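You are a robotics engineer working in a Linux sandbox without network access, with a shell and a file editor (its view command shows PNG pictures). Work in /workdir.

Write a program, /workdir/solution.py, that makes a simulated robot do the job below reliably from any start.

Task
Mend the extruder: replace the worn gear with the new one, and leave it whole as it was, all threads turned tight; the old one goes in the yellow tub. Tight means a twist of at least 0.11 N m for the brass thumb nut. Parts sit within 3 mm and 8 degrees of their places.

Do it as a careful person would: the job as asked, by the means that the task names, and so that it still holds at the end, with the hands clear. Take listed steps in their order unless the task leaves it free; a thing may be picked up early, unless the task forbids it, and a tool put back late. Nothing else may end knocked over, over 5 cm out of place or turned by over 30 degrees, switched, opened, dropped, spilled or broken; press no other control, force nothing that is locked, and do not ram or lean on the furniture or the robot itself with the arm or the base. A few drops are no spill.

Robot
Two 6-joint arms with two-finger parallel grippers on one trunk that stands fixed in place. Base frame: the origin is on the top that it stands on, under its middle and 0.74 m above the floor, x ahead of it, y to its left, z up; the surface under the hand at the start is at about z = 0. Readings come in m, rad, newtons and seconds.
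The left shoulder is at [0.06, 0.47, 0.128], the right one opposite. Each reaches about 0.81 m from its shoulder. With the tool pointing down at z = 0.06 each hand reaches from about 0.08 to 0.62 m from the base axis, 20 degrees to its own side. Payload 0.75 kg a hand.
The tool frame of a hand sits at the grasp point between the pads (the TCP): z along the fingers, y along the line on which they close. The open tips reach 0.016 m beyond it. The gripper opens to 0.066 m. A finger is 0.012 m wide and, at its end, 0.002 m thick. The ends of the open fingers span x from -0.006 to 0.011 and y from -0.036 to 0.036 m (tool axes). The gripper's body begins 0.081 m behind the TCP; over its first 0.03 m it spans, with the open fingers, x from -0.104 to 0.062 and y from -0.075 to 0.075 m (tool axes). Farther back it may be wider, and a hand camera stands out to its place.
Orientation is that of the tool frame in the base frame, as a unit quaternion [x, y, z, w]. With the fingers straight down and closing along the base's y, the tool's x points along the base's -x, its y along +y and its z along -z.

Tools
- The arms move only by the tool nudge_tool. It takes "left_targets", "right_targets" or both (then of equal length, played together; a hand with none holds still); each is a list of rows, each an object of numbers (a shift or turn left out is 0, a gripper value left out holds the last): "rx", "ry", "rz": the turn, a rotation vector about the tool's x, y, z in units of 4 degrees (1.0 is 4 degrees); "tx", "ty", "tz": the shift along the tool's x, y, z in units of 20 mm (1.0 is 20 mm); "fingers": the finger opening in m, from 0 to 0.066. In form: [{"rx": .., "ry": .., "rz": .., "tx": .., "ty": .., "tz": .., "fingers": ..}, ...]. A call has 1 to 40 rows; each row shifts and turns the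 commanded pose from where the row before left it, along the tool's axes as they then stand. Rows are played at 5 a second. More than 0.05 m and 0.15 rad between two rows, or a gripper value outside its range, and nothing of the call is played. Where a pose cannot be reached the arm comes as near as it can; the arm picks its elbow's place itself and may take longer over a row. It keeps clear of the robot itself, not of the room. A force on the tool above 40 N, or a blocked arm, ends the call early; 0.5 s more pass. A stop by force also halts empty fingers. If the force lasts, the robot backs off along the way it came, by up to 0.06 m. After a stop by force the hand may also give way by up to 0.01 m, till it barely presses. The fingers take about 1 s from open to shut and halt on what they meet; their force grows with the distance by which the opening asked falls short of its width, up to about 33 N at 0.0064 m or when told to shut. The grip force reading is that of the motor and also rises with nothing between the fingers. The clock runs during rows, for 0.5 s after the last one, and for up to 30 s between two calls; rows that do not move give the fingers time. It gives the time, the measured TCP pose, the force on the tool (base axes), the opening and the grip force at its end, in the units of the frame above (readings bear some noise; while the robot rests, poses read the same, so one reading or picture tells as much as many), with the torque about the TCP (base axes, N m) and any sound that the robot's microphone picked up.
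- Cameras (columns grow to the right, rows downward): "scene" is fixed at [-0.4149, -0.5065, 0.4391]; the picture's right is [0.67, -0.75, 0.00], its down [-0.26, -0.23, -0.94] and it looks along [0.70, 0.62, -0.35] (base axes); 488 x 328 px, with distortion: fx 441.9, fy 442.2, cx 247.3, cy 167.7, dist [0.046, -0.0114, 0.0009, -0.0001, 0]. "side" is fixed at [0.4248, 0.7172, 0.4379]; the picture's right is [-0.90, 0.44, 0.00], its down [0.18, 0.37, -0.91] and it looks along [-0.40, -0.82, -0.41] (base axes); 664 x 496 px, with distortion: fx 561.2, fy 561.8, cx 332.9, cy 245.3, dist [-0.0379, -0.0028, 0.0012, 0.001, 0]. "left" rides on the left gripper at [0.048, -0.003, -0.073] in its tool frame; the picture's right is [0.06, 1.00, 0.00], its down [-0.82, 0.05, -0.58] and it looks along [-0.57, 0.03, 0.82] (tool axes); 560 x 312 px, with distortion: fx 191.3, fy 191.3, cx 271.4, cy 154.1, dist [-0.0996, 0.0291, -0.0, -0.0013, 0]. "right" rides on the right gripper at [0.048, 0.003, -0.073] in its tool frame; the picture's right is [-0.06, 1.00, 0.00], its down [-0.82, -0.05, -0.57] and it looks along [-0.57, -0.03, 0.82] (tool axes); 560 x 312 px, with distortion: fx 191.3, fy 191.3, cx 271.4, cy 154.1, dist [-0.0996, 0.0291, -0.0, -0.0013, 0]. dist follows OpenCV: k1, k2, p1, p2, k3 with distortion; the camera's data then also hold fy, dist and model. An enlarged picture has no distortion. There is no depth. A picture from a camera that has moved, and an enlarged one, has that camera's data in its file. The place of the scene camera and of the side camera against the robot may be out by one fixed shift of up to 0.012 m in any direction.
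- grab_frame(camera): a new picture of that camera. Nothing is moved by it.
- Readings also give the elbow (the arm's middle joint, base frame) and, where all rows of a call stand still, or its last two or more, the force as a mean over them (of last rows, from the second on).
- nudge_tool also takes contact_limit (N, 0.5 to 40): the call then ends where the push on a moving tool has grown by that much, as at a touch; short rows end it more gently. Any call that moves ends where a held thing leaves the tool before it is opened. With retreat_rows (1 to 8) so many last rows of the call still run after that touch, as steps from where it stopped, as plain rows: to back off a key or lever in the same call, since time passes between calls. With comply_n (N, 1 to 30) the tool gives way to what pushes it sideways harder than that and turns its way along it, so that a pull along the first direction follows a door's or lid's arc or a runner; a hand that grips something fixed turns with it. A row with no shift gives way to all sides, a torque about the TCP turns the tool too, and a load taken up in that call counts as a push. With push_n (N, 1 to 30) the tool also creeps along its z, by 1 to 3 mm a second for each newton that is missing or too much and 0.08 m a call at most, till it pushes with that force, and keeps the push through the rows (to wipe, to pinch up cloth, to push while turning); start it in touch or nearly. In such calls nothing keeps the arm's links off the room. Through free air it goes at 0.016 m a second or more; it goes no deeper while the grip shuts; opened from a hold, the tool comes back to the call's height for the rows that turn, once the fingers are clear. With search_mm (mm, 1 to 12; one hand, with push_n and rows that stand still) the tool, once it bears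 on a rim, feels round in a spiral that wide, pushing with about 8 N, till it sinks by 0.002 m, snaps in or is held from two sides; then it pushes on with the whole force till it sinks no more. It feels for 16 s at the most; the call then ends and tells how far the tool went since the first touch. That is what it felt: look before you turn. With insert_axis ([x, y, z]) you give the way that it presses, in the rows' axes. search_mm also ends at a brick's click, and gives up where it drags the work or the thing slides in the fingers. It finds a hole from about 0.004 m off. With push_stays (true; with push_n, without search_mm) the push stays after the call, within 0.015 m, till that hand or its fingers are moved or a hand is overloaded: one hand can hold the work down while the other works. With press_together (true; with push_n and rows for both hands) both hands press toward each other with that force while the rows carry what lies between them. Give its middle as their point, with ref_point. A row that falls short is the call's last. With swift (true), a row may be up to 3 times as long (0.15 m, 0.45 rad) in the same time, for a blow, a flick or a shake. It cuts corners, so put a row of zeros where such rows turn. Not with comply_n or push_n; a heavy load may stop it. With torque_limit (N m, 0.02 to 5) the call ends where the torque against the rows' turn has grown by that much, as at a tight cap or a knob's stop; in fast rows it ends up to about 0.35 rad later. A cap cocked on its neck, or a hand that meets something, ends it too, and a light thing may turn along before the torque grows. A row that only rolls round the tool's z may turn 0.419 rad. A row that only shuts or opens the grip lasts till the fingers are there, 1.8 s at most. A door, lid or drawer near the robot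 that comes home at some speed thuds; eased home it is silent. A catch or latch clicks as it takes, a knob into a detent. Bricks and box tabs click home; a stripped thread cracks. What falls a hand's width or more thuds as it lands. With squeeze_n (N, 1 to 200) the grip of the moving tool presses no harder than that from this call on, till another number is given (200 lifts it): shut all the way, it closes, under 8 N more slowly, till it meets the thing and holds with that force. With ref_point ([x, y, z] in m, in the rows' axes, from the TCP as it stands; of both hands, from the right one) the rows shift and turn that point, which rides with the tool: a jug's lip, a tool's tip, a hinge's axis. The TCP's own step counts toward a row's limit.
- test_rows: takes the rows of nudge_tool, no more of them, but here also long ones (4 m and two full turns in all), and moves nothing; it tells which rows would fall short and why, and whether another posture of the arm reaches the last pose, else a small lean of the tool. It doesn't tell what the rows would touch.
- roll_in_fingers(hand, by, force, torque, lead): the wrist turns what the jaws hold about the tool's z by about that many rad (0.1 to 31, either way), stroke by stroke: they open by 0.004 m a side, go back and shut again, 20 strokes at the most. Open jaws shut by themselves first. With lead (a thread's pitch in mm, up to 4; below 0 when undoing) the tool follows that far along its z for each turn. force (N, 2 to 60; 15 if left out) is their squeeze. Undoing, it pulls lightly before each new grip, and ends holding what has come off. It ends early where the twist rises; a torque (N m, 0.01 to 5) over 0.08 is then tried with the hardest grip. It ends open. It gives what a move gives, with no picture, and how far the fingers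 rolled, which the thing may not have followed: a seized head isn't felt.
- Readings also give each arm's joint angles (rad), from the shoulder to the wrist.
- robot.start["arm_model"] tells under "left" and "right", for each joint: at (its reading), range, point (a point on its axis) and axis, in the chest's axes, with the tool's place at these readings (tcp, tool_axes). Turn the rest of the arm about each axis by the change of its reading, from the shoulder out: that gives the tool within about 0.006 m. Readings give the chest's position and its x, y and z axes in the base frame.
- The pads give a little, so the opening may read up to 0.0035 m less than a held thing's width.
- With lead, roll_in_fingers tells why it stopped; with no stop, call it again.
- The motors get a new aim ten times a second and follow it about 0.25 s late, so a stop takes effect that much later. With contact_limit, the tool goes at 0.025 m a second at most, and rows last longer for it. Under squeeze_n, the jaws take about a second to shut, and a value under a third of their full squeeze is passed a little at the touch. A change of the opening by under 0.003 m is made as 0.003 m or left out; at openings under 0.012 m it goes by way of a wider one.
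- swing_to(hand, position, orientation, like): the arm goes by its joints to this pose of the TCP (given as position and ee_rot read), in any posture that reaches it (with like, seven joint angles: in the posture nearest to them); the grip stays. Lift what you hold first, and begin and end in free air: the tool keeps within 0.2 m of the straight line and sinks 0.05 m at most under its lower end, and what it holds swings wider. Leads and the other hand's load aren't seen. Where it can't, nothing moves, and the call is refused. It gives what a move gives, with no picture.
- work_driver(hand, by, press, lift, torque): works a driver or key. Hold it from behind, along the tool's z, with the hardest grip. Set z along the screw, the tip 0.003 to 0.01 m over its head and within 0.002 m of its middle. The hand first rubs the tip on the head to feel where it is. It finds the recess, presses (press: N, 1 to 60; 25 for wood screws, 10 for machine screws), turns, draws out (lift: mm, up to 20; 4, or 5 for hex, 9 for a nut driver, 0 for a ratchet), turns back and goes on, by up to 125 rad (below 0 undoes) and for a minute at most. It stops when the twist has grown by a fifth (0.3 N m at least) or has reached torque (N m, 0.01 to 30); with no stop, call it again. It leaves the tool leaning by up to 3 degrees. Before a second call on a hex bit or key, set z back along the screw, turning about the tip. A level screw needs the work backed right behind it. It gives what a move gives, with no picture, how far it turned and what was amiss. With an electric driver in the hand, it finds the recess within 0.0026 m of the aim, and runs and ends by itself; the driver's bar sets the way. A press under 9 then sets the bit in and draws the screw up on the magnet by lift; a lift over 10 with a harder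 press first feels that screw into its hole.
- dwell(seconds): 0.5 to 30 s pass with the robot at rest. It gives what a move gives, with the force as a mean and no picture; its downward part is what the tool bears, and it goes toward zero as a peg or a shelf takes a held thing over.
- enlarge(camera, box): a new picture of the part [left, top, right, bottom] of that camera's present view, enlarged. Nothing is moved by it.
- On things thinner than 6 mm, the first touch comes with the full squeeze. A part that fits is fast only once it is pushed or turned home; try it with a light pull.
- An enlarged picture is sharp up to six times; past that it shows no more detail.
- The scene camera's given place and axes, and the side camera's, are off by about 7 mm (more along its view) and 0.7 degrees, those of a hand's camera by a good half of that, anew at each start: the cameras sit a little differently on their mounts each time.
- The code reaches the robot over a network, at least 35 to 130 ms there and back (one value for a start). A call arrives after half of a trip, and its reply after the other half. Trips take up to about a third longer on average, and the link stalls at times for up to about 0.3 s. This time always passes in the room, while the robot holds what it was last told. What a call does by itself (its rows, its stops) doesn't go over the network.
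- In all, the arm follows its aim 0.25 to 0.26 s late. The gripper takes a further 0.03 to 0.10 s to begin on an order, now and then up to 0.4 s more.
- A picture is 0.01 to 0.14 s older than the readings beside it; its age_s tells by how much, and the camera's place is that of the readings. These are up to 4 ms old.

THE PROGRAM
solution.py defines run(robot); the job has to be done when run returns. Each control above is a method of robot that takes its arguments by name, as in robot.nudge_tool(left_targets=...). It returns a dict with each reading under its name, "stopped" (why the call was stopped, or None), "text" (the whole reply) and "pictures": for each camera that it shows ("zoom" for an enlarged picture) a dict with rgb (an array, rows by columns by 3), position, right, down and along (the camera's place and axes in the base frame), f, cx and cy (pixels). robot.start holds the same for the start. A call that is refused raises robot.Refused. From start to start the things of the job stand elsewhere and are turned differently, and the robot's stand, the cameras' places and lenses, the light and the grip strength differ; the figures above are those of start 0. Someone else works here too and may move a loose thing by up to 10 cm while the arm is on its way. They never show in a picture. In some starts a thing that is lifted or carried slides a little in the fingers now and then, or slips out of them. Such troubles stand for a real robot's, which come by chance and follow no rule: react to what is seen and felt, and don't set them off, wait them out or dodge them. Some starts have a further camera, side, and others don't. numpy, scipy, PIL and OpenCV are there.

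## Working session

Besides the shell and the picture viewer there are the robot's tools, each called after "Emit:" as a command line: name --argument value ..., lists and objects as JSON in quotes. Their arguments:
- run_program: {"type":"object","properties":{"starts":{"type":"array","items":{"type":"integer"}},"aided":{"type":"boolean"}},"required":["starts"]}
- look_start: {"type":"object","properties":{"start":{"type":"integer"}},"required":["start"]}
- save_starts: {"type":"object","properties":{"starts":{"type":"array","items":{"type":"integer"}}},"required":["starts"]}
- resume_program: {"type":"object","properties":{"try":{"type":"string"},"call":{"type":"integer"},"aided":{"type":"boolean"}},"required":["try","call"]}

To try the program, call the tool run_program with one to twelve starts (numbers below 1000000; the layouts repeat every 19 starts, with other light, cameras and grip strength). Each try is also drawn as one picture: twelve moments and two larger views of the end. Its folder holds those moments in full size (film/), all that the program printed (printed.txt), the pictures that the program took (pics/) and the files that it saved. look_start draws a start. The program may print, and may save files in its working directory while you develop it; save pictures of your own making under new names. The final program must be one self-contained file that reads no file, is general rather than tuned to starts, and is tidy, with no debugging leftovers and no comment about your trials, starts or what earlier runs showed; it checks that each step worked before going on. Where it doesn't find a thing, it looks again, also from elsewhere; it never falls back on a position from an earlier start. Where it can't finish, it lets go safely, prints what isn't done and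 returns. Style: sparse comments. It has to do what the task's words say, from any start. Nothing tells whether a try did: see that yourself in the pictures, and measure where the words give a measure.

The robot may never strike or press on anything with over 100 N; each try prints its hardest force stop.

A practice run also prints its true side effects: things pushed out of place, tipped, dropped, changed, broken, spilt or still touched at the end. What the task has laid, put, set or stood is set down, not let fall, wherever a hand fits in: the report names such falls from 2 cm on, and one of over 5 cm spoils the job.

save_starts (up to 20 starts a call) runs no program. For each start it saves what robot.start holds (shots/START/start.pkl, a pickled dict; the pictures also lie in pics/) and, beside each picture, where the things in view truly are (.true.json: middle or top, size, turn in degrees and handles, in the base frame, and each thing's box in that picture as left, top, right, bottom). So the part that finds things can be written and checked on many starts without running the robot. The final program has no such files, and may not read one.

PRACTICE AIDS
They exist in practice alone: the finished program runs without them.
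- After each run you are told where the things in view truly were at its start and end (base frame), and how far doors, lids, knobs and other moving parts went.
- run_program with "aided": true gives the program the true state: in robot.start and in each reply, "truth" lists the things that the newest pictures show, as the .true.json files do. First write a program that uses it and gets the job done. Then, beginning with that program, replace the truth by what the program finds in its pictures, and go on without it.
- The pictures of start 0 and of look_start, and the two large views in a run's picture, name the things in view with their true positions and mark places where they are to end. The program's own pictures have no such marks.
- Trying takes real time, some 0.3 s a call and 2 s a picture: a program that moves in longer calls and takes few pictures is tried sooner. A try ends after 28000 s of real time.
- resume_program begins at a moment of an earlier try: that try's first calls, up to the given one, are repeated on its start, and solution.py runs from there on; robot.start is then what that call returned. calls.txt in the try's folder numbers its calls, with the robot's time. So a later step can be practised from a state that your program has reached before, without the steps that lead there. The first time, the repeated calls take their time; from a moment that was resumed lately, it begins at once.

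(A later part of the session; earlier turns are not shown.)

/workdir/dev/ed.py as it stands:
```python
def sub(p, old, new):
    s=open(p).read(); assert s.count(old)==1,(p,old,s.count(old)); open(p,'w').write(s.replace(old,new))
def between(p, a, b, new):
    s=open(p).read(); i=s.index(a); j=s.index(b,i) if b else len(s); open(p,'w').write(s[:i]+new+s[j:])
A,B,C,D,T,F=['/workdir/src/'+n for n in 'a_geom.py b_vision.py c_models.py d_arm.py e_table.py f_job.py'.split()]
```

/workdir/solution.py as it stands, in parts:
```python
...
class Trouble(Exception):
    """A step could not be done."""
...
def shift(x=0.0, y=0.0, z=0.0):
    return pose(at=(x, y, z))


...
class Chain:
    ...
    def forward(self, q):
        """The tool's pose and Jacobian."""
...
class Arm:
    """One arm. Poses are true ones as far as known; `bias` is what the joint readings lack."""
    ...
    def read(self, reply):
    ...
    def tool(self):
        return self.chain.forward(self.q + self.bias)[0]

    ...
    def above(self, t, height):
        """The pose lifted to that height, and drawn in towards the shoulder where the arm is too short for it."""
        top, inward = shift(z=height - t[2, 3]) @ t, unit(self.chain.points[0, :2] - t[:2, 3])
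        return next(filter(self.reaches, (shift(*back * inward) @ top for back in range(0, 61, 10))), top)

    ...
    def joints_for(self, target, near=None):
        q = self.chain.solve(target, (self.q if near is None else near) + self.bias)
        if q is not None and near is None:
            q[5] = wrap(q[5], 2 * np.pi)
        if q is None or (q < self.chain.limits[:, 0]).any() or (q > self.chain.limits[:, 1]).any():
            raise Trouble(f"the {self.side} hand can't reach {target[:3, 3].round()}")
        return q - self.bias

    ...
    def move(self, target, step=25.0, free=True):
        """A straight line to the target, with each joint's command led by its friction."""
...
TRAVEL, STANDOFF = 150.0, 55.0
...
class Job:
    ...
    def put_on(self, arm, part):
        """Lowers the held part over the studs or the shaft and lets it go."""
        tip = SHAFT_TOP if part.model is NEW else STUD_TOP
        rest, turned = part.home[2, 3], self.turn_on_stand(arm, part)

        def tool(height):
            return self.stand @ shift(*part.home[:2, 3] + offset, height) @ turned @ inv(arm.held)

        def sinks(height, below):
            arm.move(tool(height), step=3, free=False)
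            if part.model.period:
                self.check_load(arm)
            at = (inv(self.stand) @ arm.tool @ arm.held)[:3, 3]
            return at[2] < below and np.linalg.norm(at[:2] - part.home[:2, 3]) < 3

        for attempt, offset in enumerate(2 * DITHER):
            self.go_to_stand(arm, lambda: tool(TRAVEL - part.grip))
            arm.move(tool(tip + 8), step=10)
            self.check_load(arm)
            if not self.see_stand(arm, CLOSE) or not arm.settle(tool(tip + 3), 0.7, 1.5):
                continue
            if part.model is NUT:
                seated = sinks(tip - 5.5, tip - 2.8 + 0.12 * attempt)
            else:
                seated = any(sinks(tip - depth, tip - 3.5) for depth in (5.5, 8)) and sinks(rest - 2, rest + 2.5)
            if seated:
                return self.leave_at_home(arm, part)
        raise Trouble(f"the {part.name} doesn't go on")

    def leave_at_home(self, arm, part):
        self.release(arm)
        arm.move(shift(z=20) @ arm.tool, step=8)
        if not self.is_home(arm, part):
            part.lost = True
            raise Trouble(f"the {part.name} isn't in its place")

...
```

Emit:
resume_program --try "046_start160" --call 483 --aided true

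```text
start 160: the program ran to its end; ended at 659 s after 12 calls; force stops 0; side effects: ex nut1 is still touched; picture: runs/050_start160/film.png
truly, at the start (base frame, m): extruder motor middle [0.142, -0.092, 0.053], turned -136.0 degrees; idler lever middle [0.125, -0.097, 0.06], turned -136.0 degrees; aluminium spacer middle [0.142, -0.07, 0.06], turned -136.0 degrees; heat sink middle [0.142, -0.092, 0.076], turned -136.0 degrees; cooling fan middle [0.142, -0.092, 0.087], turned -136.0 degrees; fan guard middle [0.142, -0.092, 0.095], turned -136.0 degrees; new gear middle [0.123, 0.233, 0.012], turned -98.0 degrees; brass thumb nut middle [0.142, -0.07, 0.104], turned -136.0 degrees; brass thumb nut middle [0.141, -0.114, 0.104], turned -136.0 degrees; yellow tub top [0.14, -0.29, 0.004], turned -68.0 degrees; teal t-shirt middle [0.307, -0.602, 0.048], its own corners (two of the hem, then the upper outer ends) [[0.213, -0.611, 0.007], [0.317, -0.584, 0.006], [0.226, -0.732, 0.016], [0.238, -0.543, 0.005]], the middle of its top edge [0.417, -0.635, 0.009], 12% lying open; wash basket middle [0.315, -0.625, 0.043], turned -90.0 degrees; extruder leaflet middle [0.391, -0.143, 0.133], turned -100.0 degrees; yellow tub middle [0.14, -0.29, 0.015], turned -68.0 degrees; spare part dish middle [0.123, 0.233, 0.006], turned -98.0 degrees
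truly, at the end (base frame, m): extruder motor middle [0.142, -0.092, 0.053], turned -136.0 degrees; idler lever middle [0.125, -0.097, 0.06], turned -136.0 degrees; aluminium spacer middle [0.142, -0.07, 0.06], turned -136.0 degrees; heat sink middle [0.142, -0.092, 0.076], turned -136.0 degrees; cooling fan middle [0.142, -0.091, 0.087], turned -136.0 degrees; fan guard middle [0.142, -0.091, 0.095], turned -136.0 degrees; brass thumb nut middle [0.217, -0.014, 0.007], turned -163.0 degrees; brass thumb nut middle [0.141, -0.118, 0.125], turned -100.0 degrees; worn gear middle [0.14, -0.288, 0.012], turned -149.0 degrees; yellow tub top [0.14, -0.289, 0.004], turned -68.0 degrees; yellow tub middle [0.14, -0.289, 0.015], turned -68.0 degrees; extruder leaflet middle [0.391, -0.143, 0.133], turned -100.0 degrees; spare part dish middle [0.123, 0.233, 0.006], turned -98.0 degrees
start [ 142.  -117.5  127.9] [0.3, 3.3, 12.9] 0.0187 [([142, -92, 53], -136.0)] [([125, -97, 60], -136.0)] [([142, -113, 111], -100.0)]
0 [ 141.5 -118.1  125.5] [-0.5, 0.9, 3.7] 0.0187 [([142, -92, 53], -136.0)] [([125, -97, 60], -136.0)] [([141, -114, 109], -100.0)]
1 [ 141.5 -118.1  125.5] [-3.0, -4.6, -2.8] 0.0187 [([142, -92, 53], -136.0)] [([125, -97, 60], -136.0)] [([141, -114, 109], -100.0)]
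2 [ 141.5 -118.5  125.6] [-1.1, -2.2, -4.3] 0.0187 [([142, -92, 53], -136.0)] [([125, -97, 60], -136.0)] [([141, -114, 109], -100.0)]
3 [ 141.5 -118.7  127.9] [-0.7, -3.4, -4.9] 0.0187 [([142, -92, 53], -136.0)] [([125, -97, 60], -136.0)] [([141, -115, 111], -100.0)]
4 [ 141.1 -119.7  129.3] [-1.1, -4.7, -3.8] 0.0187 [([142, -92, 53], -136.0)] [([125, -97, 60], -136.0)] [([141, -116, 112], -100.0)]
5 [ 141.1 -121.3  129.8] [-1.2, -3.1, -5.6] 0.0187 [([142, -92, 53], -136.0)] [([125, -97, 60], -136.0)] [([141, -118, 113], -100.0)]
6 [ 141.2 -121.6  130.6] [-0.8, -2.3, -5.0] 0.0187 [([142, -92, 53], -136.0)] [([125, -97, 60], -136.0)] [([141, -118, 114], -100.0)]
7 [ 141.2 -121.8  132.2] [0.3, -1.0, -5.3] 0.0187 [([142, -92, 53], -136.0)] [([125, -97, 60], -136.0)] [([141, -118, 115], -100.0)]
8 [ 141.  -122.   134.6] [0.4, -1.0, -6.2] 0.0187 [([142, -92, 53], -136.0)] [([125, -97, 60], -136.0)] [([141, -118, 118], -100.0)]
9 [ 141.2 -121.3  136.9] [0.1, -0.4, -5.7] 0.0187 [([142, -92, 53], -136.0)] [([125, -97, 60], -136.0)] [([141, -118, 120], -100.0)]
10 [ 141.  -121.8  139.3] [-0.4, -0.1, -6.5] 0.0187 [([142, -92, 53], -136.0)] [([125, -97, 60], -136.0)] [([141, -118, 122], -100.0)]
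11 [ 141.1 -121.6  142.3] [0.1, -0.3, -5.7] 0.0187 [([142, -92, 53], -136.0)] [([125, -97, 60], -136.0)] [([141, -118, 125], -100.0)]
```

Emit:
resume_program --try "046_start162" --call 419 --aided true

```text
start 162: the program ran to its end; ended at 583 s after 12 calls; force stops 0; side effects: ex nut1 is still touched; picture: runs/051_start162/film.png
truly, at the start (base frame, m): extruder motor middle [0.206, 0.101, 0.053], turned -94.0 degrees; idler lever middle [0.198, 0.086, 0.06], turned -94.0 degrees; aluminium spacer middle [0.192, 0.118, 0.06], turned -94.0 degrees; heat sink middle [0.207, 0.101, 0.076], turned -94.0 degrees; cooling fan middle [0.207, 0.101, 0.087], turned -94.0 degrees; fan guard middle [0.207, 0.101, 0.095], turned -94.0 degrees; new gear middle [0.333, 0.263, 0.012], turned -105.0 degrees; brass thumb nut middle [0.192, 0.118, 0.104], turned -94.0 degrees; brass thumb nut middle [0.221, 0.085, 0.104], turned -94.0 degrees; worn gear middle [0.207, 0.101, 0.06], turned -94.0 degrees; yellow tub top [0.256, -0.229, 0.004], turned -51.0 degrees; spare part dish middle [0.333, 0.263, 0.006], turned -105.0 degrees; extruder leaflet middle [0.509, -0.059, 0.133], turned -96.0 degrees; yellow tub middle [0.256, -0.229, 0.015], turned -51.0 degrees
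truly, at the end (base frame, m): extruder motor middle [0.207, 0.101, 0.053], turned -94.0 degrees; idler lever middle [0.198, 0.086, 0.06], turned -94.0 degrees; aluminium spacer middle [0.192, 0.118, 0.06], turned -94.0 degrees; heat sink middle [0.206, 0.101, 0.076], turned -94.0 degrees; cooling fan middle [0.206, 0.101, 0.087], turned -94.0 degrees; fan guard middle [0.206, 0.101, 0.095], turned -94.0 degrees; new gear middle [0.207, 0.101, 0.06], turned -139.0 degrees; brass thumb nut middle [0.229, -0.004, 0.007], turned -118.0 degrees; brass thumb nut middle [0.22, 0.088, 0.124], turned -142.0 degrees; worn gear middle [0.258, -0.226, 0.012], turned -161.0 degrees; yellow tub top [0.257, -0.228, 0.004], turned -51.0 degrees; spare part dish middle [0.333, 0.263, 0.006], turned -105.0 degrees; extruder leaflet middle [0.509, -0.059, 0.133], turned -96.0 degrees; yellow tub middle [0.257, -0.228, 0.015], turned -51.0 degrees; teal t-shirt middle [0.407, -0.552, 0.048], its own corners (two of the hem, then the upper outer ends) [[0.313, -0.561, 0.007], [0.417, -0.534, 0.006], [0.326, -0.682, 0.016], [0.338, -0.493, 0.005]], the middle of its top edge [0.517, -0.585, 0.009], 12% lying open; wash basket middle [0.415, -0.575, 0.043], turned -90.0 degrees
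start [216.3  83.5 126.4] [1.0, -1.0, 7.7] 0.0189 [([207, 101, 53], -94.0)] [([198, 86, 60], -94.0)] [([220, 84, 111], -142.0)]
0 [217.   83.4 123.9] [0.5, 1.2, 2.2] 0.0189 [([207, 101, 53], -94.0)] [([198, 86, 60], -94.0)] [([221, 85, 109], -143.0)]
1 [217.   83.4 124. ] [-2.7, 4.6, -5.1] 0.0189 [([207, 101, 53], -94.0)] [([198, 86, 60], -94.0)] [([221, 85, 109], -143.0)]
2 [217.   83.8 124.9] [-1.1, 4.1, -4.1] 0.0189 [([207, 101, 53], -94.0)] [([198, 86, 60], -94.0)] [([221, 85, 110], -142.0)]
3 [216.8  84.  126.1] [-0.7, 2.7, -4.7] 0.0189 [([207, 101, 53], -94.0)] [([198, 86, 60], -94.0)] [([221, 85, 111], -142.0)]
4 [216.3  85.2 127.3] [-0.3, 2.2, -3.2] 0.0189 [([207, 101, 53], -94.0)] [([198, 86, 60], -94.0)] [([220, 86, 112], -142.0)]
5 [215.3  86.6 128. ] [-0.7, 2.8, -4.3] 0.0189 [([207, 101, 53], -94.0)] [([198, 86, 60], -94.0)] [([219, 88, 113], -142.0)]
6 [215.4  86.6 130.1] [-0.6, 2.3, -4.8] 0.0189 [([207, 101, 53], -94.0)] [([198, 86, 60], -94.0)] [([219, 88, 115], -142.0)]
7 [215.6  86.3 131.4] [-0.5, 3.1, -4.8] 0.0189 [([207, 101, 53], -94.0)] [([198, 86, 60], -94.0)] [([219, 88, 116], -142.0)]
8 [215.6  86.  133.8] [-0.4, 1.3, -3.8] 0.0189 [([207, 101, 53], -94.0)] [([198, 86, 60], -94.0)] [([220, 88, 118], -142.0)]
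9 [215.5  86.2 135.9] [-0.1, 0.7, -5.6] 0.0189 [([207, 101, 53], -94.0)] [([198, 86, 60], -94.0)] [([219, 88, 121], -142.0)]
10 [215.5  87.  136.7] [0.6, -0.4, -6.3] 0.0189 [([207, 101, 53], -94.0)] [([198, 86, 60], -94.0)] [([219, 89, 121], -142.0)]
11 [215.6  86.2 139.1] [-1.0, -1.1, -5.3] 0.0189 [([207, 101, 53], -94.0)] [([198, 86, 60], -94.0)] [([220, 88, 124], -142.0)]
```

```bash
cd /workdir && cat src/*.py > solution.py
```

```text
(no output)
```

```bash
cd /workdir && cat > dev/y3.py <<'E'
def run(robot):
    s = robot.start
    side = max(("left", "right"), key=lambda k: s[k + "_gripper_force"])
    def show(tag, r):
        T = {}
        for t in r.get('truth') or ():
            if 'centre' in t and t['name'] in ('extruder motor', 'brass thumb nut', 'idler lever') and t['centre'][2] > .02:
                T.setdefault(t['name'][-5:], []).append((np.round(1000 * np.array(t['centre'])).astype(int).tolist(), t['yaw']))
        print(tag, np.round(1000 * np.array(r[side + '_position']), 1), r[side + '_force'], r[side + '_width'], *T.values())
    show('start', s)
    s['pictures'] = dict(s.get('pictures') or {}); s['pictures'][side] = robot.grab_frame(camera=side)['pictures'][side]
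    arm = Arm(robot, side)
    show('held', arm.reply)
    arm.move(shift(z=-4) @ arm.tool, step=3, free=False)
    show('down', arm.reply)
    if SLOW:
        arm.move(shift(z=9) @ arm.tool, step=2, free=False)
        show('slow', arm.reply)
    arm.move(arm.above(arm.tool, TRAVEL), step=10)
    show('fast', arm.reply)
    show('later', robot.nudge_tool(**{side + '_targets': [{}] * 3}))
E
cat src/*.py dev/y3.py > solution.py; echo "SLOW = False" >> solution.py
```

```text
(no output)
```

Emit:
resume_program --try "046_start160" --call 483 --aided true

```text
start 160: the program ran to its end; ended at 654 s after 5 calls; force stops 0; side effects: ex nut1 is still touched; picture: runs/052_start160/film.png
truly, at the start (base frame, m): extruder motor middle [0.142, -0.092, 0.053], turned -136.0 degrees; idler lever middle [0.125, -0.097, 0.06], turned -136.0 degrees; aluminium spacer middle [0.142, -0.07, 0.06], turned -136.0 degrees; heat sink middle [0.142, -0.092, 0.076], turned -136.0 degrees; cooling fan middle [0.142, -0.092, 0.087], turned -136.0 degrees; fan guard middle [0.142, -0.092, 0.095], turned -136.0 degrees; new gear middle [0.123, 0.233, 0.012], turned -98.0 degrees; brass thumb nut middle [0.142, -0.07, 0.104], turned -136.0 degrees; brass thumb nut middle [0.141, -0.114, 0.104], turned -136.0 degrees; yellow tub top [0.14, -0.29, 0.004], turned -68.0 degrees; teal t-shirt middle [0.307, -0.602, 0.048], its own corners (two of the hem, then the upper outer ends) [[0.213, -0.611, 0.007], [0.317, -0.584, 0.006], [0.226, -0.732, 0.016], [0.238, -0.543, 0.005]], the middle of its top edge [0.417, -0.635, 0.009], 12% lying open; wash basket middle [0.315, -0.625, 0.043], turned -90.0 degrees; extruder leaflet middle [0.391, -0.143, 0.133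], turned -100.0 degrees; yellow tub middle [0.14, -0.29, 0.015], turned -68.0 degrees; spare part dish middle [0.123, 0.233, 0.006], turned -98.0 degrees
truly, at the end (base frame, m): extruder motor middle [0.142, -0.092, 0.053], turned -136.0 degrees; idler lever middle [0.125, -0.097, 0.06], turned -136.0 degrees; aluminium spacer middle [0.142, -0.07, 0.06], turned -136.0 degrees; heat sink middle [0.142, -0.092, 0.076], turned -136.0 degrees; cooling fan middle [0.142, -0.091, 0.087], turned -136.0 degrees; fan guard middle [0.142, -0.091, 0.095], turned -136.0 degrees; brass thumb nut middle [0.217, -0.014, 0.007], turned -163.0 degrees; brass thumb nut middle [0.142, -0.112, 0.137], turned -100.0 degrees; worn gear middle [0.14, -0.288, 0.012], turned -149.0 degrees; yellow tub top [0.14, -0.289, 0.004], turned -68.0 degrees; yellow tub middle [0.14, -0.289, 0.015], turned -68.0 degrees; extruder leaflet middle [0.391, -0.143, 0.133], turned -100.0 degrees; spare part dish middle [0.123, 0.233, 0.006], turned -98.0 degrees
start [ 142.  -117.5  127.9] [0.3, 3.3, 12.9] 0.0187 [([142, -92, 53], -136.0)] [([125, -97, 60], -136.0)] [([142, -113, 111], -100.0)]
held [ 141.5 -118.1  125.5] [0.4, 1.9, -7.5] 0.0187 [([142, -92, 53], -136.0)] [([125, -97, 60], -136.0)] [([141, -114, 109], -100.0)]
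down [ 141.4 -117.8  125.4] [0.9, 3.8, 12.3] 0.0187 [([142, -92, 53], -136.0)] [([125, -97, 60], -136.0)] [([141, -114, 109], -100.0)]
fast [ 141.8 -117.1  152.7] [-0.3, -0.4, -6.3] 0.0187 [([142, -92, 53], -136.0)] [([125, -97, 60], -136.0)] [([142, -112, 136], -100.0)]
later [ 141.9 -116.8  154.3] [0.5, 2.1, -4.3] 0.0187 [([142, -92, 53], -136.0)] [([125, -97, 60], -136.0)] [([142, -112, 137], -100.0)]
```

Emit:
resume_program --try "046_start162" --call 419 --aided true

```text
start 162: the program ran to its end; ended at 579 s after 5 calls; force stops 0; side effects: ex nut1 is still touched; picture: runs/053_start162/film.png
truly, at the start (base frame, m): extruder motor middle [0.206, 0.101, 0.053], turned -94.0 degrees; idler lever middle [0.198, 0.086, 0.06], turned -94.0 degrees; aluminium spacer middle [0.192, 0.118, 0.06], turned -94.0 degrees; heat sink middle [0.207, 0.101, 0.076], turned -94.0 degrees; cooling fan middle [0.207, 0.101, 0.087], turned -94.0 degrees; fan guard middle [0.207, 0.101, 0.095], turned -94.0 degrees; new gear middle [0.333, 0.263, 0.012], turned -105.0 degrees; brass thumb nut middle [0.192, 0.118, 0.104], turned -94.0 degrees; brass thumb nut middle [0.221, 0.085, 0.104], turned -94.0 degrees; worn gear middle [0.207, 0.101, 0.06], turned -94.0 degrees; yellow tub top [0.256, -0.229, 0.004], turned -51.0 degrees; spare part dish middle [0.333, 0.263, 0.006], turned -105.0 degrees; extruder leaflet middle [0.509, -0.059, 0.133], turned -96.0 degrees; yellow tub middle [0.256, -0.229, 0.015], turned -51.0 degrees
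truly, at the end (base frame, m): extruder motor middle [0.207, 0.101, 0.053], turned -94.0 degrees; idler lever middle [0.198, 0.086, 0.06], turned -94.0 degrees; aluminium spacer middle [0.192, 0.118, 0.06], turned -94.0 degrees; heat sink middle [0.206, 0.101, 0.076], turned -94.0 degrees; cooling fan middle [0.206, 0.101, 0.087], turned -94.0 degrees; fan guard middle [0.206, 0.101, 0.095], turned -94.0 degrees; new gear middle [0.207, 0.101, 0.06], turned -139.0 degrees; brass thumb nut middle [0.229, -0.004, 0.007], turned -118.0 degrees; brass thumb nut middle [0.221, 0.084, 0.136], turned -142.0 degrees; worn gear middle [0.258, -0.226, 0.012], turned -161.0 degrees; yellow tub top [0.257, -0.228, 0.004], turned -51.0 degrees; spare part dish middle [0.333, 0.263, 0.006], turned -105.0 degrees; extruder leaflet middle [0.509, -0.059, 0.133], turned -96.0 degrees; yellow tub middle [0.257, -0.228, 0.015], turned -51.0 degrees; teal t-shirt middle [0.407, -0.552, 0.048], its own corners (two of the hem, then the upper outer ends) [[0.313, -0.561, 0.007], [0.417, -0.534, 0.006], [0.326, -0.682, 0.016], [0.338, -0.493, 0.005]], the middle of its top edge [0.517, -0.585, 0.009], 12% lying open; wash basket middle [0.415, -0.575, 0.043], turned -90.0 degrees
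start [216.3  83.5 126.4] [1.0, -1.0, 7.7] 0.0189 [([207, 101, 53], -94.0)] [([198, 86, 60], -94.0)] [([220, 84, 111], -142.0)]
held [217.1  83.8 124.1] [-0.7, 1.9, -7.4] 0.0189 [([207, 101, 53], -94.0)] [([198, 86, 60], -94.0)] [([221, 85, 109], -143.0)]
down [217.1  83.8 124. ] [1.7, -4.0, 11.6] 0.0189 [([207, 101, 53], -94.0)] [([198, 86, 60], -94.0)] [([221, 85, 109], -143.0)]
fast [217.2  83.2 150.8] [0.7, 0.1, -5.8] 0.0189 [([207, 101, 53], -94.0)] [([198, 86, 60], -94.0)] [([221, 84, 135], -142.0)]
later [217.2  82.9 151.9] [0.2, -0.3, -5.3] 0.0189 [([207, 101, 53], -94.0)] [([198, 86, 60], -94.0)] [([221, 84, 136], -142.0)]
```

```bash
cd /workdir && cat src/*.py > solution.py
```

```text
(no output)
```

```bash
cd /workdir && sed -i 's/arm.move(arm.above(arm.tool, TRAVEL), step=10)/arm.move(shift(z=TRAVEL - 1.5 - arm.tool[2, 3]) @ arm.tool, step=25)/' dev/y3.py && cat src/*.py dev/y3.py > solution.py; echo "SLOW = False" >> solution.py
```

```text
(no output)
```

Emit:
resume_program --try "046_start160" --call 483 --aided true

```text
start 160: the program ran to its end; ended at 654 s after 5 calls; force stops 0; side effects: ex nut1 is still touched; picture: runs/054_start160/film.png
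truly, at the start (base frame, m): extruder motor middle [0.142, -0.092, 0.053], turned -136.0 degrees; idler lever middle [0.125, -0.097, 0.06], turned -136.0 degrees; aluminium spacer middle [0.142, -0.07, 0.06], turned -136.0 degrees; heat sink middle [0.142, -0.092, 0.076], turned -136.0 degrees; cooling fan middle [0.142, -0.092, 0.087], turned -136.0 degrees; fan guard middle [0.142, -0.092, 0.095], turned -136.0 degrees; new gear middle [0.123, 0.233, 0.012], turned -98.0 degrees; brass thumb nut middle [0.142, -0.07, 0.104], turned -136.0 degrees; brass thumb nut middle [0.141, -0.114, 0.104], turned -136.0 degrees; yellow tub top [0.14, -0.29, 0.004], turned -68.0 degrees; teal t-shirt middle [0.307, -0.602, 0.048], its own corners (two of the hem, then the upper outer ends) [[0.213, -0.611, 0.007], [0.317, -0.584, 0.006], [0.226, -0.732, 0.016], [0.238, -0.543, 0.005]], the middle of its top edge [0.417, -0.635, 0.009], 12% lying open; wash basket middle [0.315, -0.625, 0.043], turned -90.0 degrees; extruder leaflet middle [0.391, -0.143, 0.133], turned -100.0 degrees; yellow tub middle [0.14, -0.29, 0.015], turned -68.0 degrees; spare part dish middle [0.123, 0.233, 0.006], turned -98.0 degrees
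truly, at the end (base frame, m): extruder motor middle [0.142, -0.092, 0.053], turned -136.0 degrees; idler lever middle [0.125, -0.097, 0.06], turned -136.0 degrees; aluminium spacer middle [0.142, -0.07, 0.06], turned -136.0 degrees; heat sink middle [0.142, -0.092, 0.076], turned -136.0 degrees; cooling fan middle [0.142, -0.091, 0.087], turned -136.0 degrees; fan guard middle [0.142, -0.091, 0.095], turned -136.0 degrees; brass thumb nut middle [0.217, -0.014, 0.007], turned -163.0 degrees; brass thumb nut middle [0.141, -0.112, 0.134], turned -100.0 degrees; worn gear middle [0.14, -0.288, 0.012], turned -149.0 degrees; yellow tub top [0.14, -0.289, 0.004], turned -68.0 degrees; yellow tub middle [0.14, -0.289, 0.015], turned -68.0 degrees; extruder leaflet middle [0.391, -0.143, 0.133], turned -100.0 degrees; spare part dish middle [0.123, 0.233, 0.006], turned -98.0 degrees
start [ 142.  -117.5  127.9] [0.3, 3.3, 12.9] 0.0187 [([142, -92, 53], -136.0)] [([125, -97, 60], -136.0)] [([142, -113, 111], -100.0)]
held [ 141.5 -118.1  125.5] [0.4, 1.9, -7.5] 0.0187 [([142, -92, 53], -136.0)] [([125, -97, 60], -136.0)] [([141, -114, 109], -100.0)]
down [ 141.4 -117.8  125.4] [0.9, 3.8, 12.3] 0.0187 [([142, -92, 53], -136.0)] [([125, -97, 60], -136.0)] [([141, -114, 109], -100.0)]
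fast [ 141.6 -117.2  150.3] [-0.1, -0.5, -5.7] 0.0187 [([142, -92, 53], -136.0)] [([125, -97, 60], -136.0)] [([141, -113, 133], -100.0)]
later [ 141.8 -116.8  151.4] [0.8, -0.9, -5.4] 0.0187 [([142, -92, 53], -136.0)] [([125, -97, 60], -136.0)] [([141, -112, 134], -100.0)]
```

Emit:
resume_program --try "046_start162" --call 419 --aided true

```text
start 162: the program ran to its end; ended at 578 s after 5 calls; force stops 0; side effects: ex nut1 is still touched; picture: runs/055_start162/film.png
truly, at the start (base frame, m): extruder motor middle [0.206, 0.101, 0.053], turned -94.0 degrees; idler lever middle [0.198, 0.086, 0.06], turned -94.0 degrees; aluminium spacer middle [0.192, 0.118, 0.06], turned -94.0 degrees; heat sink middle [0.207, 0.101, 0.076], turned -94.0 degrees; cooling fan middle [0.207, 0.101, 0.087], turned -94.0 degrees; fan guard middle [0.207, 0.101, 0.095], turned -94.0 degrees; new gear middle [0.333, 0.263, 0.012], turned -105.0 degrees; brass thumb nut middle [0.192, 0.118, 0.104], turned -94.0 degrees; brass thumb nut middle [0.221, 0.085, 0.104], turned -94.0 degrees; worn gear middle [0.207, 0.101, 0.06], turned -94.0 degrees; yellow tub top [0.256, -0.229, 0.004], turned -51.0 degrees; spare part dish middle [0.333, 0.263, 0.006], turned -105.0 degrees; extruder leaflet middle [0.509, -0.059, 0.133], turned -96.0 degrees; yellow tub middle [0.256, -0.229, 0.015], turned -51.0 degrees
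truly, at the end (base frame, m): extruder motor middle [0.207, 0.101, 0.053], turned -94.0 degrees; idler lever middle [0.198, 0.086, 0.06], turned -94.0 degrees; aluminium spacer middle [0.192, 0.118, 0.06], turned -94.0 degrees; heat sink middle [0.206, 0.101, 0.076], turned -94.0 degrees; cooling fan middle [0.206, 0.101, 0.087], turned -94.0 degrees; fan guard middle [0.206, 0.101, 0.095], turned -94.0 degrees; new gear middle [0.207, 0.101, 0.06], turned -139.0 degrees; brass thumb nut middle [0.229, -0.004, 0.007], turned -118.0 degrees; brass thumb nut middle [0.222, 0.083, 0.135], turned -142.0 degrees; worn gear middle [0.258, -0.226, 0.012], turned -161.0 degrees; yellow tub top [0.257, -0.228, 0.004], turned -51.0 degrees; spare part dish middle [0.333, 0.263, 0.006], turned -105.0 degrees; extruder leaflet middle [0.509, -0.059, 0.133], turned -96.0 degrees; yellow tub middle [0.257, -0.228, 0.015], turned -51.0 degrees; teal t-shirt middle [0.407, -0.552, 0.048], its own corners (two of the hem, then the upper outer ends) [[0.313, -0.561, 0.007], [0.417, -0.534, 0.006], [0.326, -0.682, 0.016], [0.338, -0.493, 0.005]], the middle of its top edge [0.517, -0.585, 0.009], 12% lying open; wash basket middle [0.415, -0.575, 0.043], turned -90.0 degrees
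start [216.3  83.5 126.4] [1.0, -1.0, 7.7] 0.0189 [([207, 101, 53], -94.0)] [([198, 86, 60], -94.0)] [([220, 84, 111], -142.0)]
held [217.1  83.8 124.1] [-0.7, 1.9, -7.4] 0.0189 [([207, 101, 53], -94.0)] [([198, 86, 60], -94.0)] [([221, 85, 109], -143.0)]
down [217.1  83.8 124. ] [1.7, -4.0, 11.6] 0.0189 [([207, 101, 53], -94.0)] [([198, 86, 60], -94.0)] [([221, 85, 109], -143.0)]
fast [217.7  82.4 149.5] [1.2, 0.2, -5.1] 0.0189 [([207, 101, 53], -94.0)] [([198, 86, 60], -94.0)] [([222, 84, 134], -142.0)]
later [217.5  82.2 150.7] [1.3, -2.1, -4.8] 0.0189 [([207, 101, 53], -94.0)] [([198, 86, 60], -94.0)] [([222, 83, 135], -142.0)]
```

```bash
cd /workdir && cat src/*.py > solution.py
```

```text
(no output)
```

```bash
cd /workdir && cat > dev/y4.py <<'E'
def run(robot):
    s = robot.start
    side = max(("left", "right"), key=lambda k: s[k + "_gripper_force"])
    def show(tag, r):
        T = {}
        for t in r.get('truth') or ():
            if 'centre' in t and t['name'] in ('extruder motor', 'brass thumb nut', 'idler lever') and t['centre'][2] > .02:
                T.setdefault(t['name'][-5:], []).append((np.round(1000 * np.array(t['centre'])).astype(int).tolist(), t['yaw']))
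        print(tag, np.round(1000 * np.array(r[side + '_position']), 1), r[side + '_force'], r[side + '_width'], *T.values())
    show('start', s)
    s['pictures'] = {side: dict(rgb=np.zeros((9, 9, 3), np.uint8), f=1, cx=1, cy=1, right=[1, 0, 0], down=[0, 1, 0], along=[0, 0, 1], position=[0, 0, 0])}
    Arm.hold_here = lambda self: None
    arm = Arm(robot, side)
    goal = arm.joints_for(shift(z=-3.5) @ arm.tool); trend = arm.joints_for(shift(z=-9) @ arm.tool) - arm.q
    arm.command = goal + arm.sag + np.sign(trend) * (np.abs(trend) > 0.002) * arm.friction
    arm.aim = arm.nominal.forward(arm.command)[0]
    if SLOW:
        arm.move(shift(z=7) @ arm.tool, step=2, free=False)
        show('slow', arm.reply)
    arm.move(shift(z=TRAVEL - 1.5 - arm.tool[2, 3]) @ arm.tool, step=25)
    show('fast', arm.reply)
    show('later', robot.nudge_tool(**{side + '_targets': [{}] * 3}))
E
cat src/*.py dev/y4.py > solution.py; echo "SLOW = False" >> solution.py
```

```text
(no output)
```

Emit:
resume_program --try "046_start160" --call 483 --aided true

```text
start 160: the program ran to its end; ended at 652 s after 2 calls; force stops 0; side effects: ex nut1 is still touched; picture: runs/056_start160/film.png
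truly, at the start (base frame, m): extruder motor middle [0.142, -0.092, 0.053], turned -136.0 degrees; idler lever middle [0.125, -0.097, 0.06], turned -136.0 degrees; aluminium spacer middle [0.142, -0.07, 0.06], turned -136.0 degrees; heat sink middle [0.142, -0.092, 0.076], turned -136.0 degrees; cooling fan middle [0.142, -0.092, 0.087], turned -136.0 degrees; fan guard middle [0.142, -0.092, 0.095], turned -136.0 degrees; new gear middle [0.123, 0.233, 0.012], turned -98.0 degrees; brass thumb nut middle [0.142, -0.07, 0.104], turned -136.0 degrees; brass thumb nut middle [0.141, -0.114, 0.104], turned -136.0 degrees; yellow tub top [0.14, -0.29, 0.004], turned -68.0 degrees; teal t-shirt middle [0.307, -0.602, 0.048], its own corners (two of the hem, then the upper outer ends) [[0.213, -0.611, 0.007], [0.317, -0.584, 0.006], [0.226, -0.732, 0.016], [0.238, -0.543, 0.005]], the middle of its top edge [0.417, -0.635, 0.009], 12% lying open; wash basket middle [0.315, -0.625, 0.043], turned -90.0 degrees; extruder leaflet middle [0.391, -0.143, 0.133], turned -100.0 degrees; yellow tub middle [0.14, -0.29, 0.015], turned -68.0 degrees; spare part dish middle [0.123, 0.233, 0.006], turned -98.0 degrees
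truly, at the end (base frame, m): extruder motor middle [0.141, -0.104, 0.053], turned -137.0 degrees; idler lever middle [0.126, -0.109, 0.06], turned -142.0 degrees; aluminium spacer middle [0.142, -0.083, 0.06], turned -137.0 degrees; heat sink middle [0.141, -0.105, 0.076], turned -137.0 degrees; cooling fan middle [0.141, -0.104, 0.087], turned -138.0 degrees; fan guard middle [0.141, -0.104, 0.095], turned -138.0 degrees; brass thumb nut middle [0.217, -0.014, 0.007], turned -163.0 degrees; brass thumb nut middle [0.144, -0.112, 0.134], turned -101.0 degrees; worn gear middle [0.14, -0.288, 0.012], turned -149.0 degrees; yellow tub top [0.14, -0.289, 0.004], turned -68.0 degrees; yellow tub middle [0.14, -0.289, 0.015], turned -68.0 degrees; extruder leaflet middle [0.391, -0.143, 0.133], turned -100.0 degrees; spare part dish middle [0.123, 0.233, 0.006], turned -98.0 degrees
start [ 142.  -117.5  127.9] [0.3, 3.3, 12.9] 0.0187 [([142, -92, 53], -136.0)] [([125, -97, 60], -136.0)] [([142, -113, 111], -100.0)]
fast [ 143.4 -117.8  148.9] [-0.5, -1.2, -5.1] 0.0187 [([141, -104, 53], -137.0)] [([126, -108, 60], -142.0)] [([143, -113, 132], -101.0)]
later [ 143.7 -116.6  151.6] [0.4, 0.6, -5.4] 0.0187 [([141, -104, 53], -137.0)] [([126, -109, 60], -142.0)] [([144, -112, 134], -101.0)]
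```

Emit:
resume_program --try "046_start162" --call 419 --aided true

```text
start 162: the program ran to its end; ended at 576 s after 2 calls; force stops 0; side effects: ex nut1 is still touched; picture: runs/057_start162/film.png
truly, at the start (base frame, m): extruder motor middle [0.206, 0.101, 0.053], turned -94.0 degrees; idler lever middle [0.198, 0.086, 0.06], turned -94.0 degrees; aluminium spacer middle [0.192, 0.118, 0.06], turned -94.0 degrees; heat sink middle [0.207, 0.101, 0.076], turned -94.0 degrees; cooling fan middle [0.207, 0.101, 0.087], turned -94.0 degrees; fan guard middle [0.207, 0.101, 0.095], turned -94.0 degrees; new gear middle [0.333, 0.263, 0.012], turned -105.0 degrees; brass thumb nut middle [0.192, 0.118, 0.104], turned -94.0 degrees; brass thumb nut middle [0.221, 0.085, 0.104], turned -94.0 degrees; worn gear middle [0.207, 0.101, 0.06], turned -94.0 degrees; yellow tub top [0.256, -0.229, 0.004], turned -51.0 degrees; spare part dish middle [0.333, 0.263, 0.006], turned -105.0 degrees; extruder leaflet middle [0.509, -0.059, 0.133], turned -96.0 degrees; yellow tub middle [0.256, -0.229, 0.015], turned -51.0 degrees
truly, at the end (base frame, m): extruder motor middle [0.208, 0.095, 0.053], turned -94.0 degrees; idler lever middle [0.199, 0.08, 0.06], turned -93.0 degrees; aluminium spacer middle [0.194, 0.111, 0.06], turned -95.0 degrees; heat sink middle [0.208, 0.094, 0.076], turned -94.0 degrees; cooling fan middle [0.208, 0.095, 0.087], turned -95.0 degrees; fan guard middle [0.208, 0.095, 0.095], turned -95.0 degrees; new gear middle [0.208, 0.095, 0.06], turned -149.0 degrees; brass thumb nut middle [0.229, -0.004, 0.007], turned -118.0 degrees; brass thumb nut middle [0.222, 0.084, 0.136], turned -143.0 degrees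; worn gear middle [0.258, -0.226, 0.012], turned -161.0 degrees; yellow tub top [0.257, -0.228, 0.004], turned -51.0 degrees; spare part dish middle [0.333, 0.263, 0.006], turned -105.0 degrees; extruder leaflet middle [0.509, -0.059, 0.133], turned -96.0 degrees; yellow tub middle [0.257, -0.228, 0.015], turned -51.0 degrees; teal t-shirt middle [0.407, -0.552, 0.048], its own corners (two of the hem, then the upper outer ends) [[0.313, -0.561, 0.007], [0.417, -0.534, 0.006], [0.326, -0.682, 0.016], [0.338, -0.493, 0.005]], the middle of its top edge [0.517, -0.585, 0.009], 12% lying open; wash basket middle [0.415, -0.575, 0.043], turned -90.0 degrees
start [216.3  83.5 126.4] [1.0, -1.0, 7.7] 0.0189 [([207, 101, 53], -94.0)] [([198, 86, 60], -94.0)] [([220, 84, 111], -142.0)]
fast [217.4  83.2 149.4] [0.4, 1.2, -3.6] 0.0189 [([208, 95, 53], -94.0)] [([199, 80, 60], -93.0)] [([222, 84, 133], -143.0)]
later [217.4  82.5 151.9] [0.5, 0.0, -5.3] 0.0189 [([208, 95, 53], -94.0)] [([199, 80, 60], -93.0)] [([222, 84, 136], -143.0)]
```

```bash
cd /workdir && cat src/*.py > solution.py
```

```text
(no output)
```

```bash
cd /workdir && cat src/*.py dev/y4.py > solution.py; echo "SLOW = True" >> solution.py
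```

```text
(no output)
```

Emit:
resume_program --try "046_start160" --call 483 --aided true

```text
start 160: the program ran to its end; ended at 653 s after 3 calls; force stops 0; side effects: ex nut1 is still touched; picture: runs/058_start160/film.png
truly, at the start (base frame, m): extruder motor middle [0.142, -0.092, 0.053], turned -136.0 degrees; idler lever middle [0.125, -0.097, 0.06], turned -136.0 degrees; aluminium spacer middle [0.142, -0.07, 0.06], turned -136.0 degrees; heat sink middle [0.142, -0.092, 0.076], turned -136.0 degrees; cooling fan middle [0.142, -0.092, 0.087], turned -136.0 degrees; fan guard middle [0.142, -0.092, 0.095], turned -136.0 degrees; new gear middle [0.123, 0.233, 0.012], turned -98.0 degrees; brass thumb nut middle [0.142, -0.07, 0.104], turned -136.0 degrees; brass thumb nut middle [0.141, -0.114, 0.104], turned -136.0 degrees; yellow tub top [0.14, -0.29, 0.004], turned -68.0 degrees; teal t-shirt middle [0.307, -0.602, 0.048], its own corners (two of the hem, then the upper outer ends) [[0.213, -0.611, 0.007], [0.317, -0.584, 0.006], [0.226, -0.732, 0.016], [0.238, -0.543, 0.005]], the middle of its top edge [0.417, -0.635, 0.009], 12% lying open; wash basket middle [0.315, -0.625, 0.043], turned -90.0 degrees; extruder leaflet middle [0.391, -0.143, 0.133], turned -100.0 degrees; yellow tub middle [0.14, -0.29, 0.015], turned -68.0 degrees; spare part dish middle [0.123, 0.233, 0.006], turned -98.0 degrees
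truly, at the end (base frame, m): extruder motor middle [0.142, -0.094, 0.053], turned -136.0 degrees; idler lever middle [0.126, -0.1, 0.06], turned -136.0 degrees; aluminium spacer middle [0.143, -0.072, 0.06], turned -136.0 degrees; heat sink middle [0.142, -0.094, 0.076], turned -136.0 degrees; cooling fan middle [0.142, -0.094, 0.087], turned -136.0 degrees; fan guard middle [0.142, -0.094, 0.095], turned -136.0 degrees; brass thumb nut middle [0.217, -0.014, 0.007], turned -163.0 degrees; brass thumb nut middle [0.145, -0.111, 0.135], turned -101.0 degrees; worn gear middle [0.14, -0.288, 0.012], turned -149.0 degrees; yellow tub top [0.14, -0.289, 0.004], turned -68.0 degrees; yellow tub middle [0.14, -0.289, 0.015], turned -68.0 degrees; extruder leaflet middle [0.391, -0.143, 0.133], turned -100.0 degrees; spare part dish middle [0.123, 0.233, 0.006], turned -98.0 degrees
start [ 142.  -117.5  127.9] [0.3, 3.3, 12.9] 0.0187 [([142, -92, 53], -136.0)] [([125, -97, 60], -136.0)] [([142, -113, 111], -100.0)]
slow [ 143.  -116.2  138.3] [-1.2, -1.1, -6.6] 0.0187 [([142, -94, 53], -136.0)] [([126, -100, 60], -136.0)] [([143, -112, 121], -100.0)]
fast [ 144.8 -115.5  151.6] [0.0, -0.9, -5.6] 0.0187 [([142, -94, 53], -136.0)] [([126, -100, 60], -136.0)] [([145, -111, 135], -101.0)]
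later [ 144.5 -115.3  152.1] [-0.4, -0.1, -4.8] 0.0187 [([142, -94, 53], -136.0)] [([126, -100, 60], -136.0)] [([145, -111, 135], -101.0)]
```

Emit:
resume_program --try "046_start162" --call 419 --aided true

```text
start 162: the program ran to its end; ended at 578 s after 3 calls; force stops 0; side effects: ex nut1 is still touched; picture: runs/059_start162/film.png
truly, at the start (base frame, m): extruder motor middle [0.206, 0.101, 0.053], turned -94.0 degrees; idler lever middle [0.198, 0.086, 0.06], turned -94.0 degrees; aluminium spacer middle [0.192, 0.118, 0.06], turned -94.0 degrees; heat sink middle [0.207, 0.101, 0.076], turned -94.0 degrees; cooling fan middle [0.207, 0.101, 0.087], turned -94.0 degrees; fan guard middle [0.207, 0.101, 0.095], turned -94.0 degrees; new gear middle [0.333, 0.263, 0.012], turned -105.0 degrees; brass thumb nut middle [0.192, 0.118, 0.104], turned -94.0 degrees; brass thumb nut middle [0.221, 0.085, 0.104], turned -94.0 degrees; worn gear middle [0.207, 0.101, 0.06], turned -94.0 degrees; yellow tub top [0.256, -0.229, 0.004], turned -51.0 degrees; spare part dish middle [0.333, 0.263, 0.006], turned -105.0 degrees; extruder leaflet middle [0.509, -0.059, 0.133], turned -96.0 degrees; yellow tub middle [0.256, -0.229, 0.015], turned -51.0 degrees
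truly, at the end (base frame, m): extruder motor middle [0.207, 0.101, 0.053], turned -94.0 degrees; idler lever middle [0.198, 0.086, 0.06], turned -94.0 degrees; aluminium spacer middle [0.192, 0.118, 0.06], turned -94.0 degrees; heat sink middle [0.206, 0.101, 0.076], turned -94.0 degrees; cooling fan middle [0.207, 0.101, 0.087], turned -94.0 degrees; fan guard middle [0.207, 0.101, 0.095], turned -94.0 degrees; new gear middle [0.207, 0.101, 0.06], turned -139.0 degrees; brass thumb nut middle [0.229, -0.004, 0.007], turned -118.0 degrees; brass thumb nut middle [0.223, 0.082, 0.136], turned -143.0 degrees; worn gear middle [0.258, -0.226, 0.012], turned -161.0 degrees; yellow tub top [0.257, -0.228, 0.004], turned -51.0 degrees; spare part dish middle [0.333, 0.263, 0.006], turned -105.0 degrees; extruder leaflet middle [0.509, -0.059, 0.133], turned -96.0 degrees; yellow tub middle [0.257, -0.228, 0.015], turned -51.0 degrees; teal t-shirt middle [0.407, -0.552, 0.048], its own corners (two of the hem, then the upper outer ends) [[0.313, -0.561, 0.007], [0.417, -0.534, 0.006], [0.326, -0.682, 0.016], [0.338, -0.493, 0.005]], the middle of its top edge [0.517, -0.585, 0.009], 12% lying open; wash basket middle [0.415, -0.575, 0.043], turned -90.0 degrees
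start [216.3  83.5 126.4] [1.0, -1.0, 7.7] 0.0189 [([207, 101, 53], -94.0)] [([198, 86, 60], -94.0)] [([220, 84, 111], -142.0)]
slow [217.6  82.3 136.7] [0.4, 0.9, -5.4] 0.0189 [([207, 101, 53], -94.0)] [([198, 86, 60], -94.0)] [([222, 84, 121], -143.0)]
fast [218.2  80.2 151.3] [0.8, -0.4, -5.5] 0.0189 [([207, 101, 53], -94.0)] [([198, 86, 60], -94.0)] [([223, 82, 136], -143.0)]
later [218.2  80.1 151.8] [0.8, -0.2, -5.9] 0.0189 [([207, 101, 53], -94.0)] [([198, 86, 60], -94.0)] [([223, 82, 136], -143.0)]
```

```bash
cd /workdir && cat src/*.py > solution.py
```

```text
(no output)
```

```bash
cd /workdir && python3 - <<'E'
exec(open('dev/ed.py').read())
sub(F, """                seated = sinks(tip - 5.5, tip - 2.8 + 0.12 * attempt)
""", """                seated = any(sinks(tip - depth, tip - 2.8 + 0.12 * attempt) for depth in (5.5, 6))
""")
sub(F, """                return self.leave_at_home(arm, part)
        raise Trouble(f"the {part.name} doesn't go on")
""", """                return self.leave_at_home(arm, part)
            # Slowly, so that the part doesn't take the stand along.
            arm.move(shift(z=tip + 4 - (arm.tool @ arm.held)[2, 3]) @ arm.tool, step=2, free=False)
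        raise Trouble(f"the {part.name} doesn't go on")
""")
E
cat src/*.py > solution.py && diff dev/clean_045.py solution.py; cp solution.py dev/clean_060.py; python3 -c "exec(open('solution.py').read())" && awk 'length>120' solution.py | wc -l
```

```text
1257c1257
<                 seated = sinks(tip - 5.5, tip - 2.8 + 0.12 * attempt)
---
>                 seated = any(sinks(tip - depth, tip - 2.8 + 0.12 * attempt) for depth in (5.5, 6))
1261a1262,1263
>             # Slowly, so that the part doesn't take the stand along.
>             arm.move(shift(z=tip + 4 - (arm.tool @ arm.held)[2, 3]) @ arm.tool, step=2, free=False)
0
```

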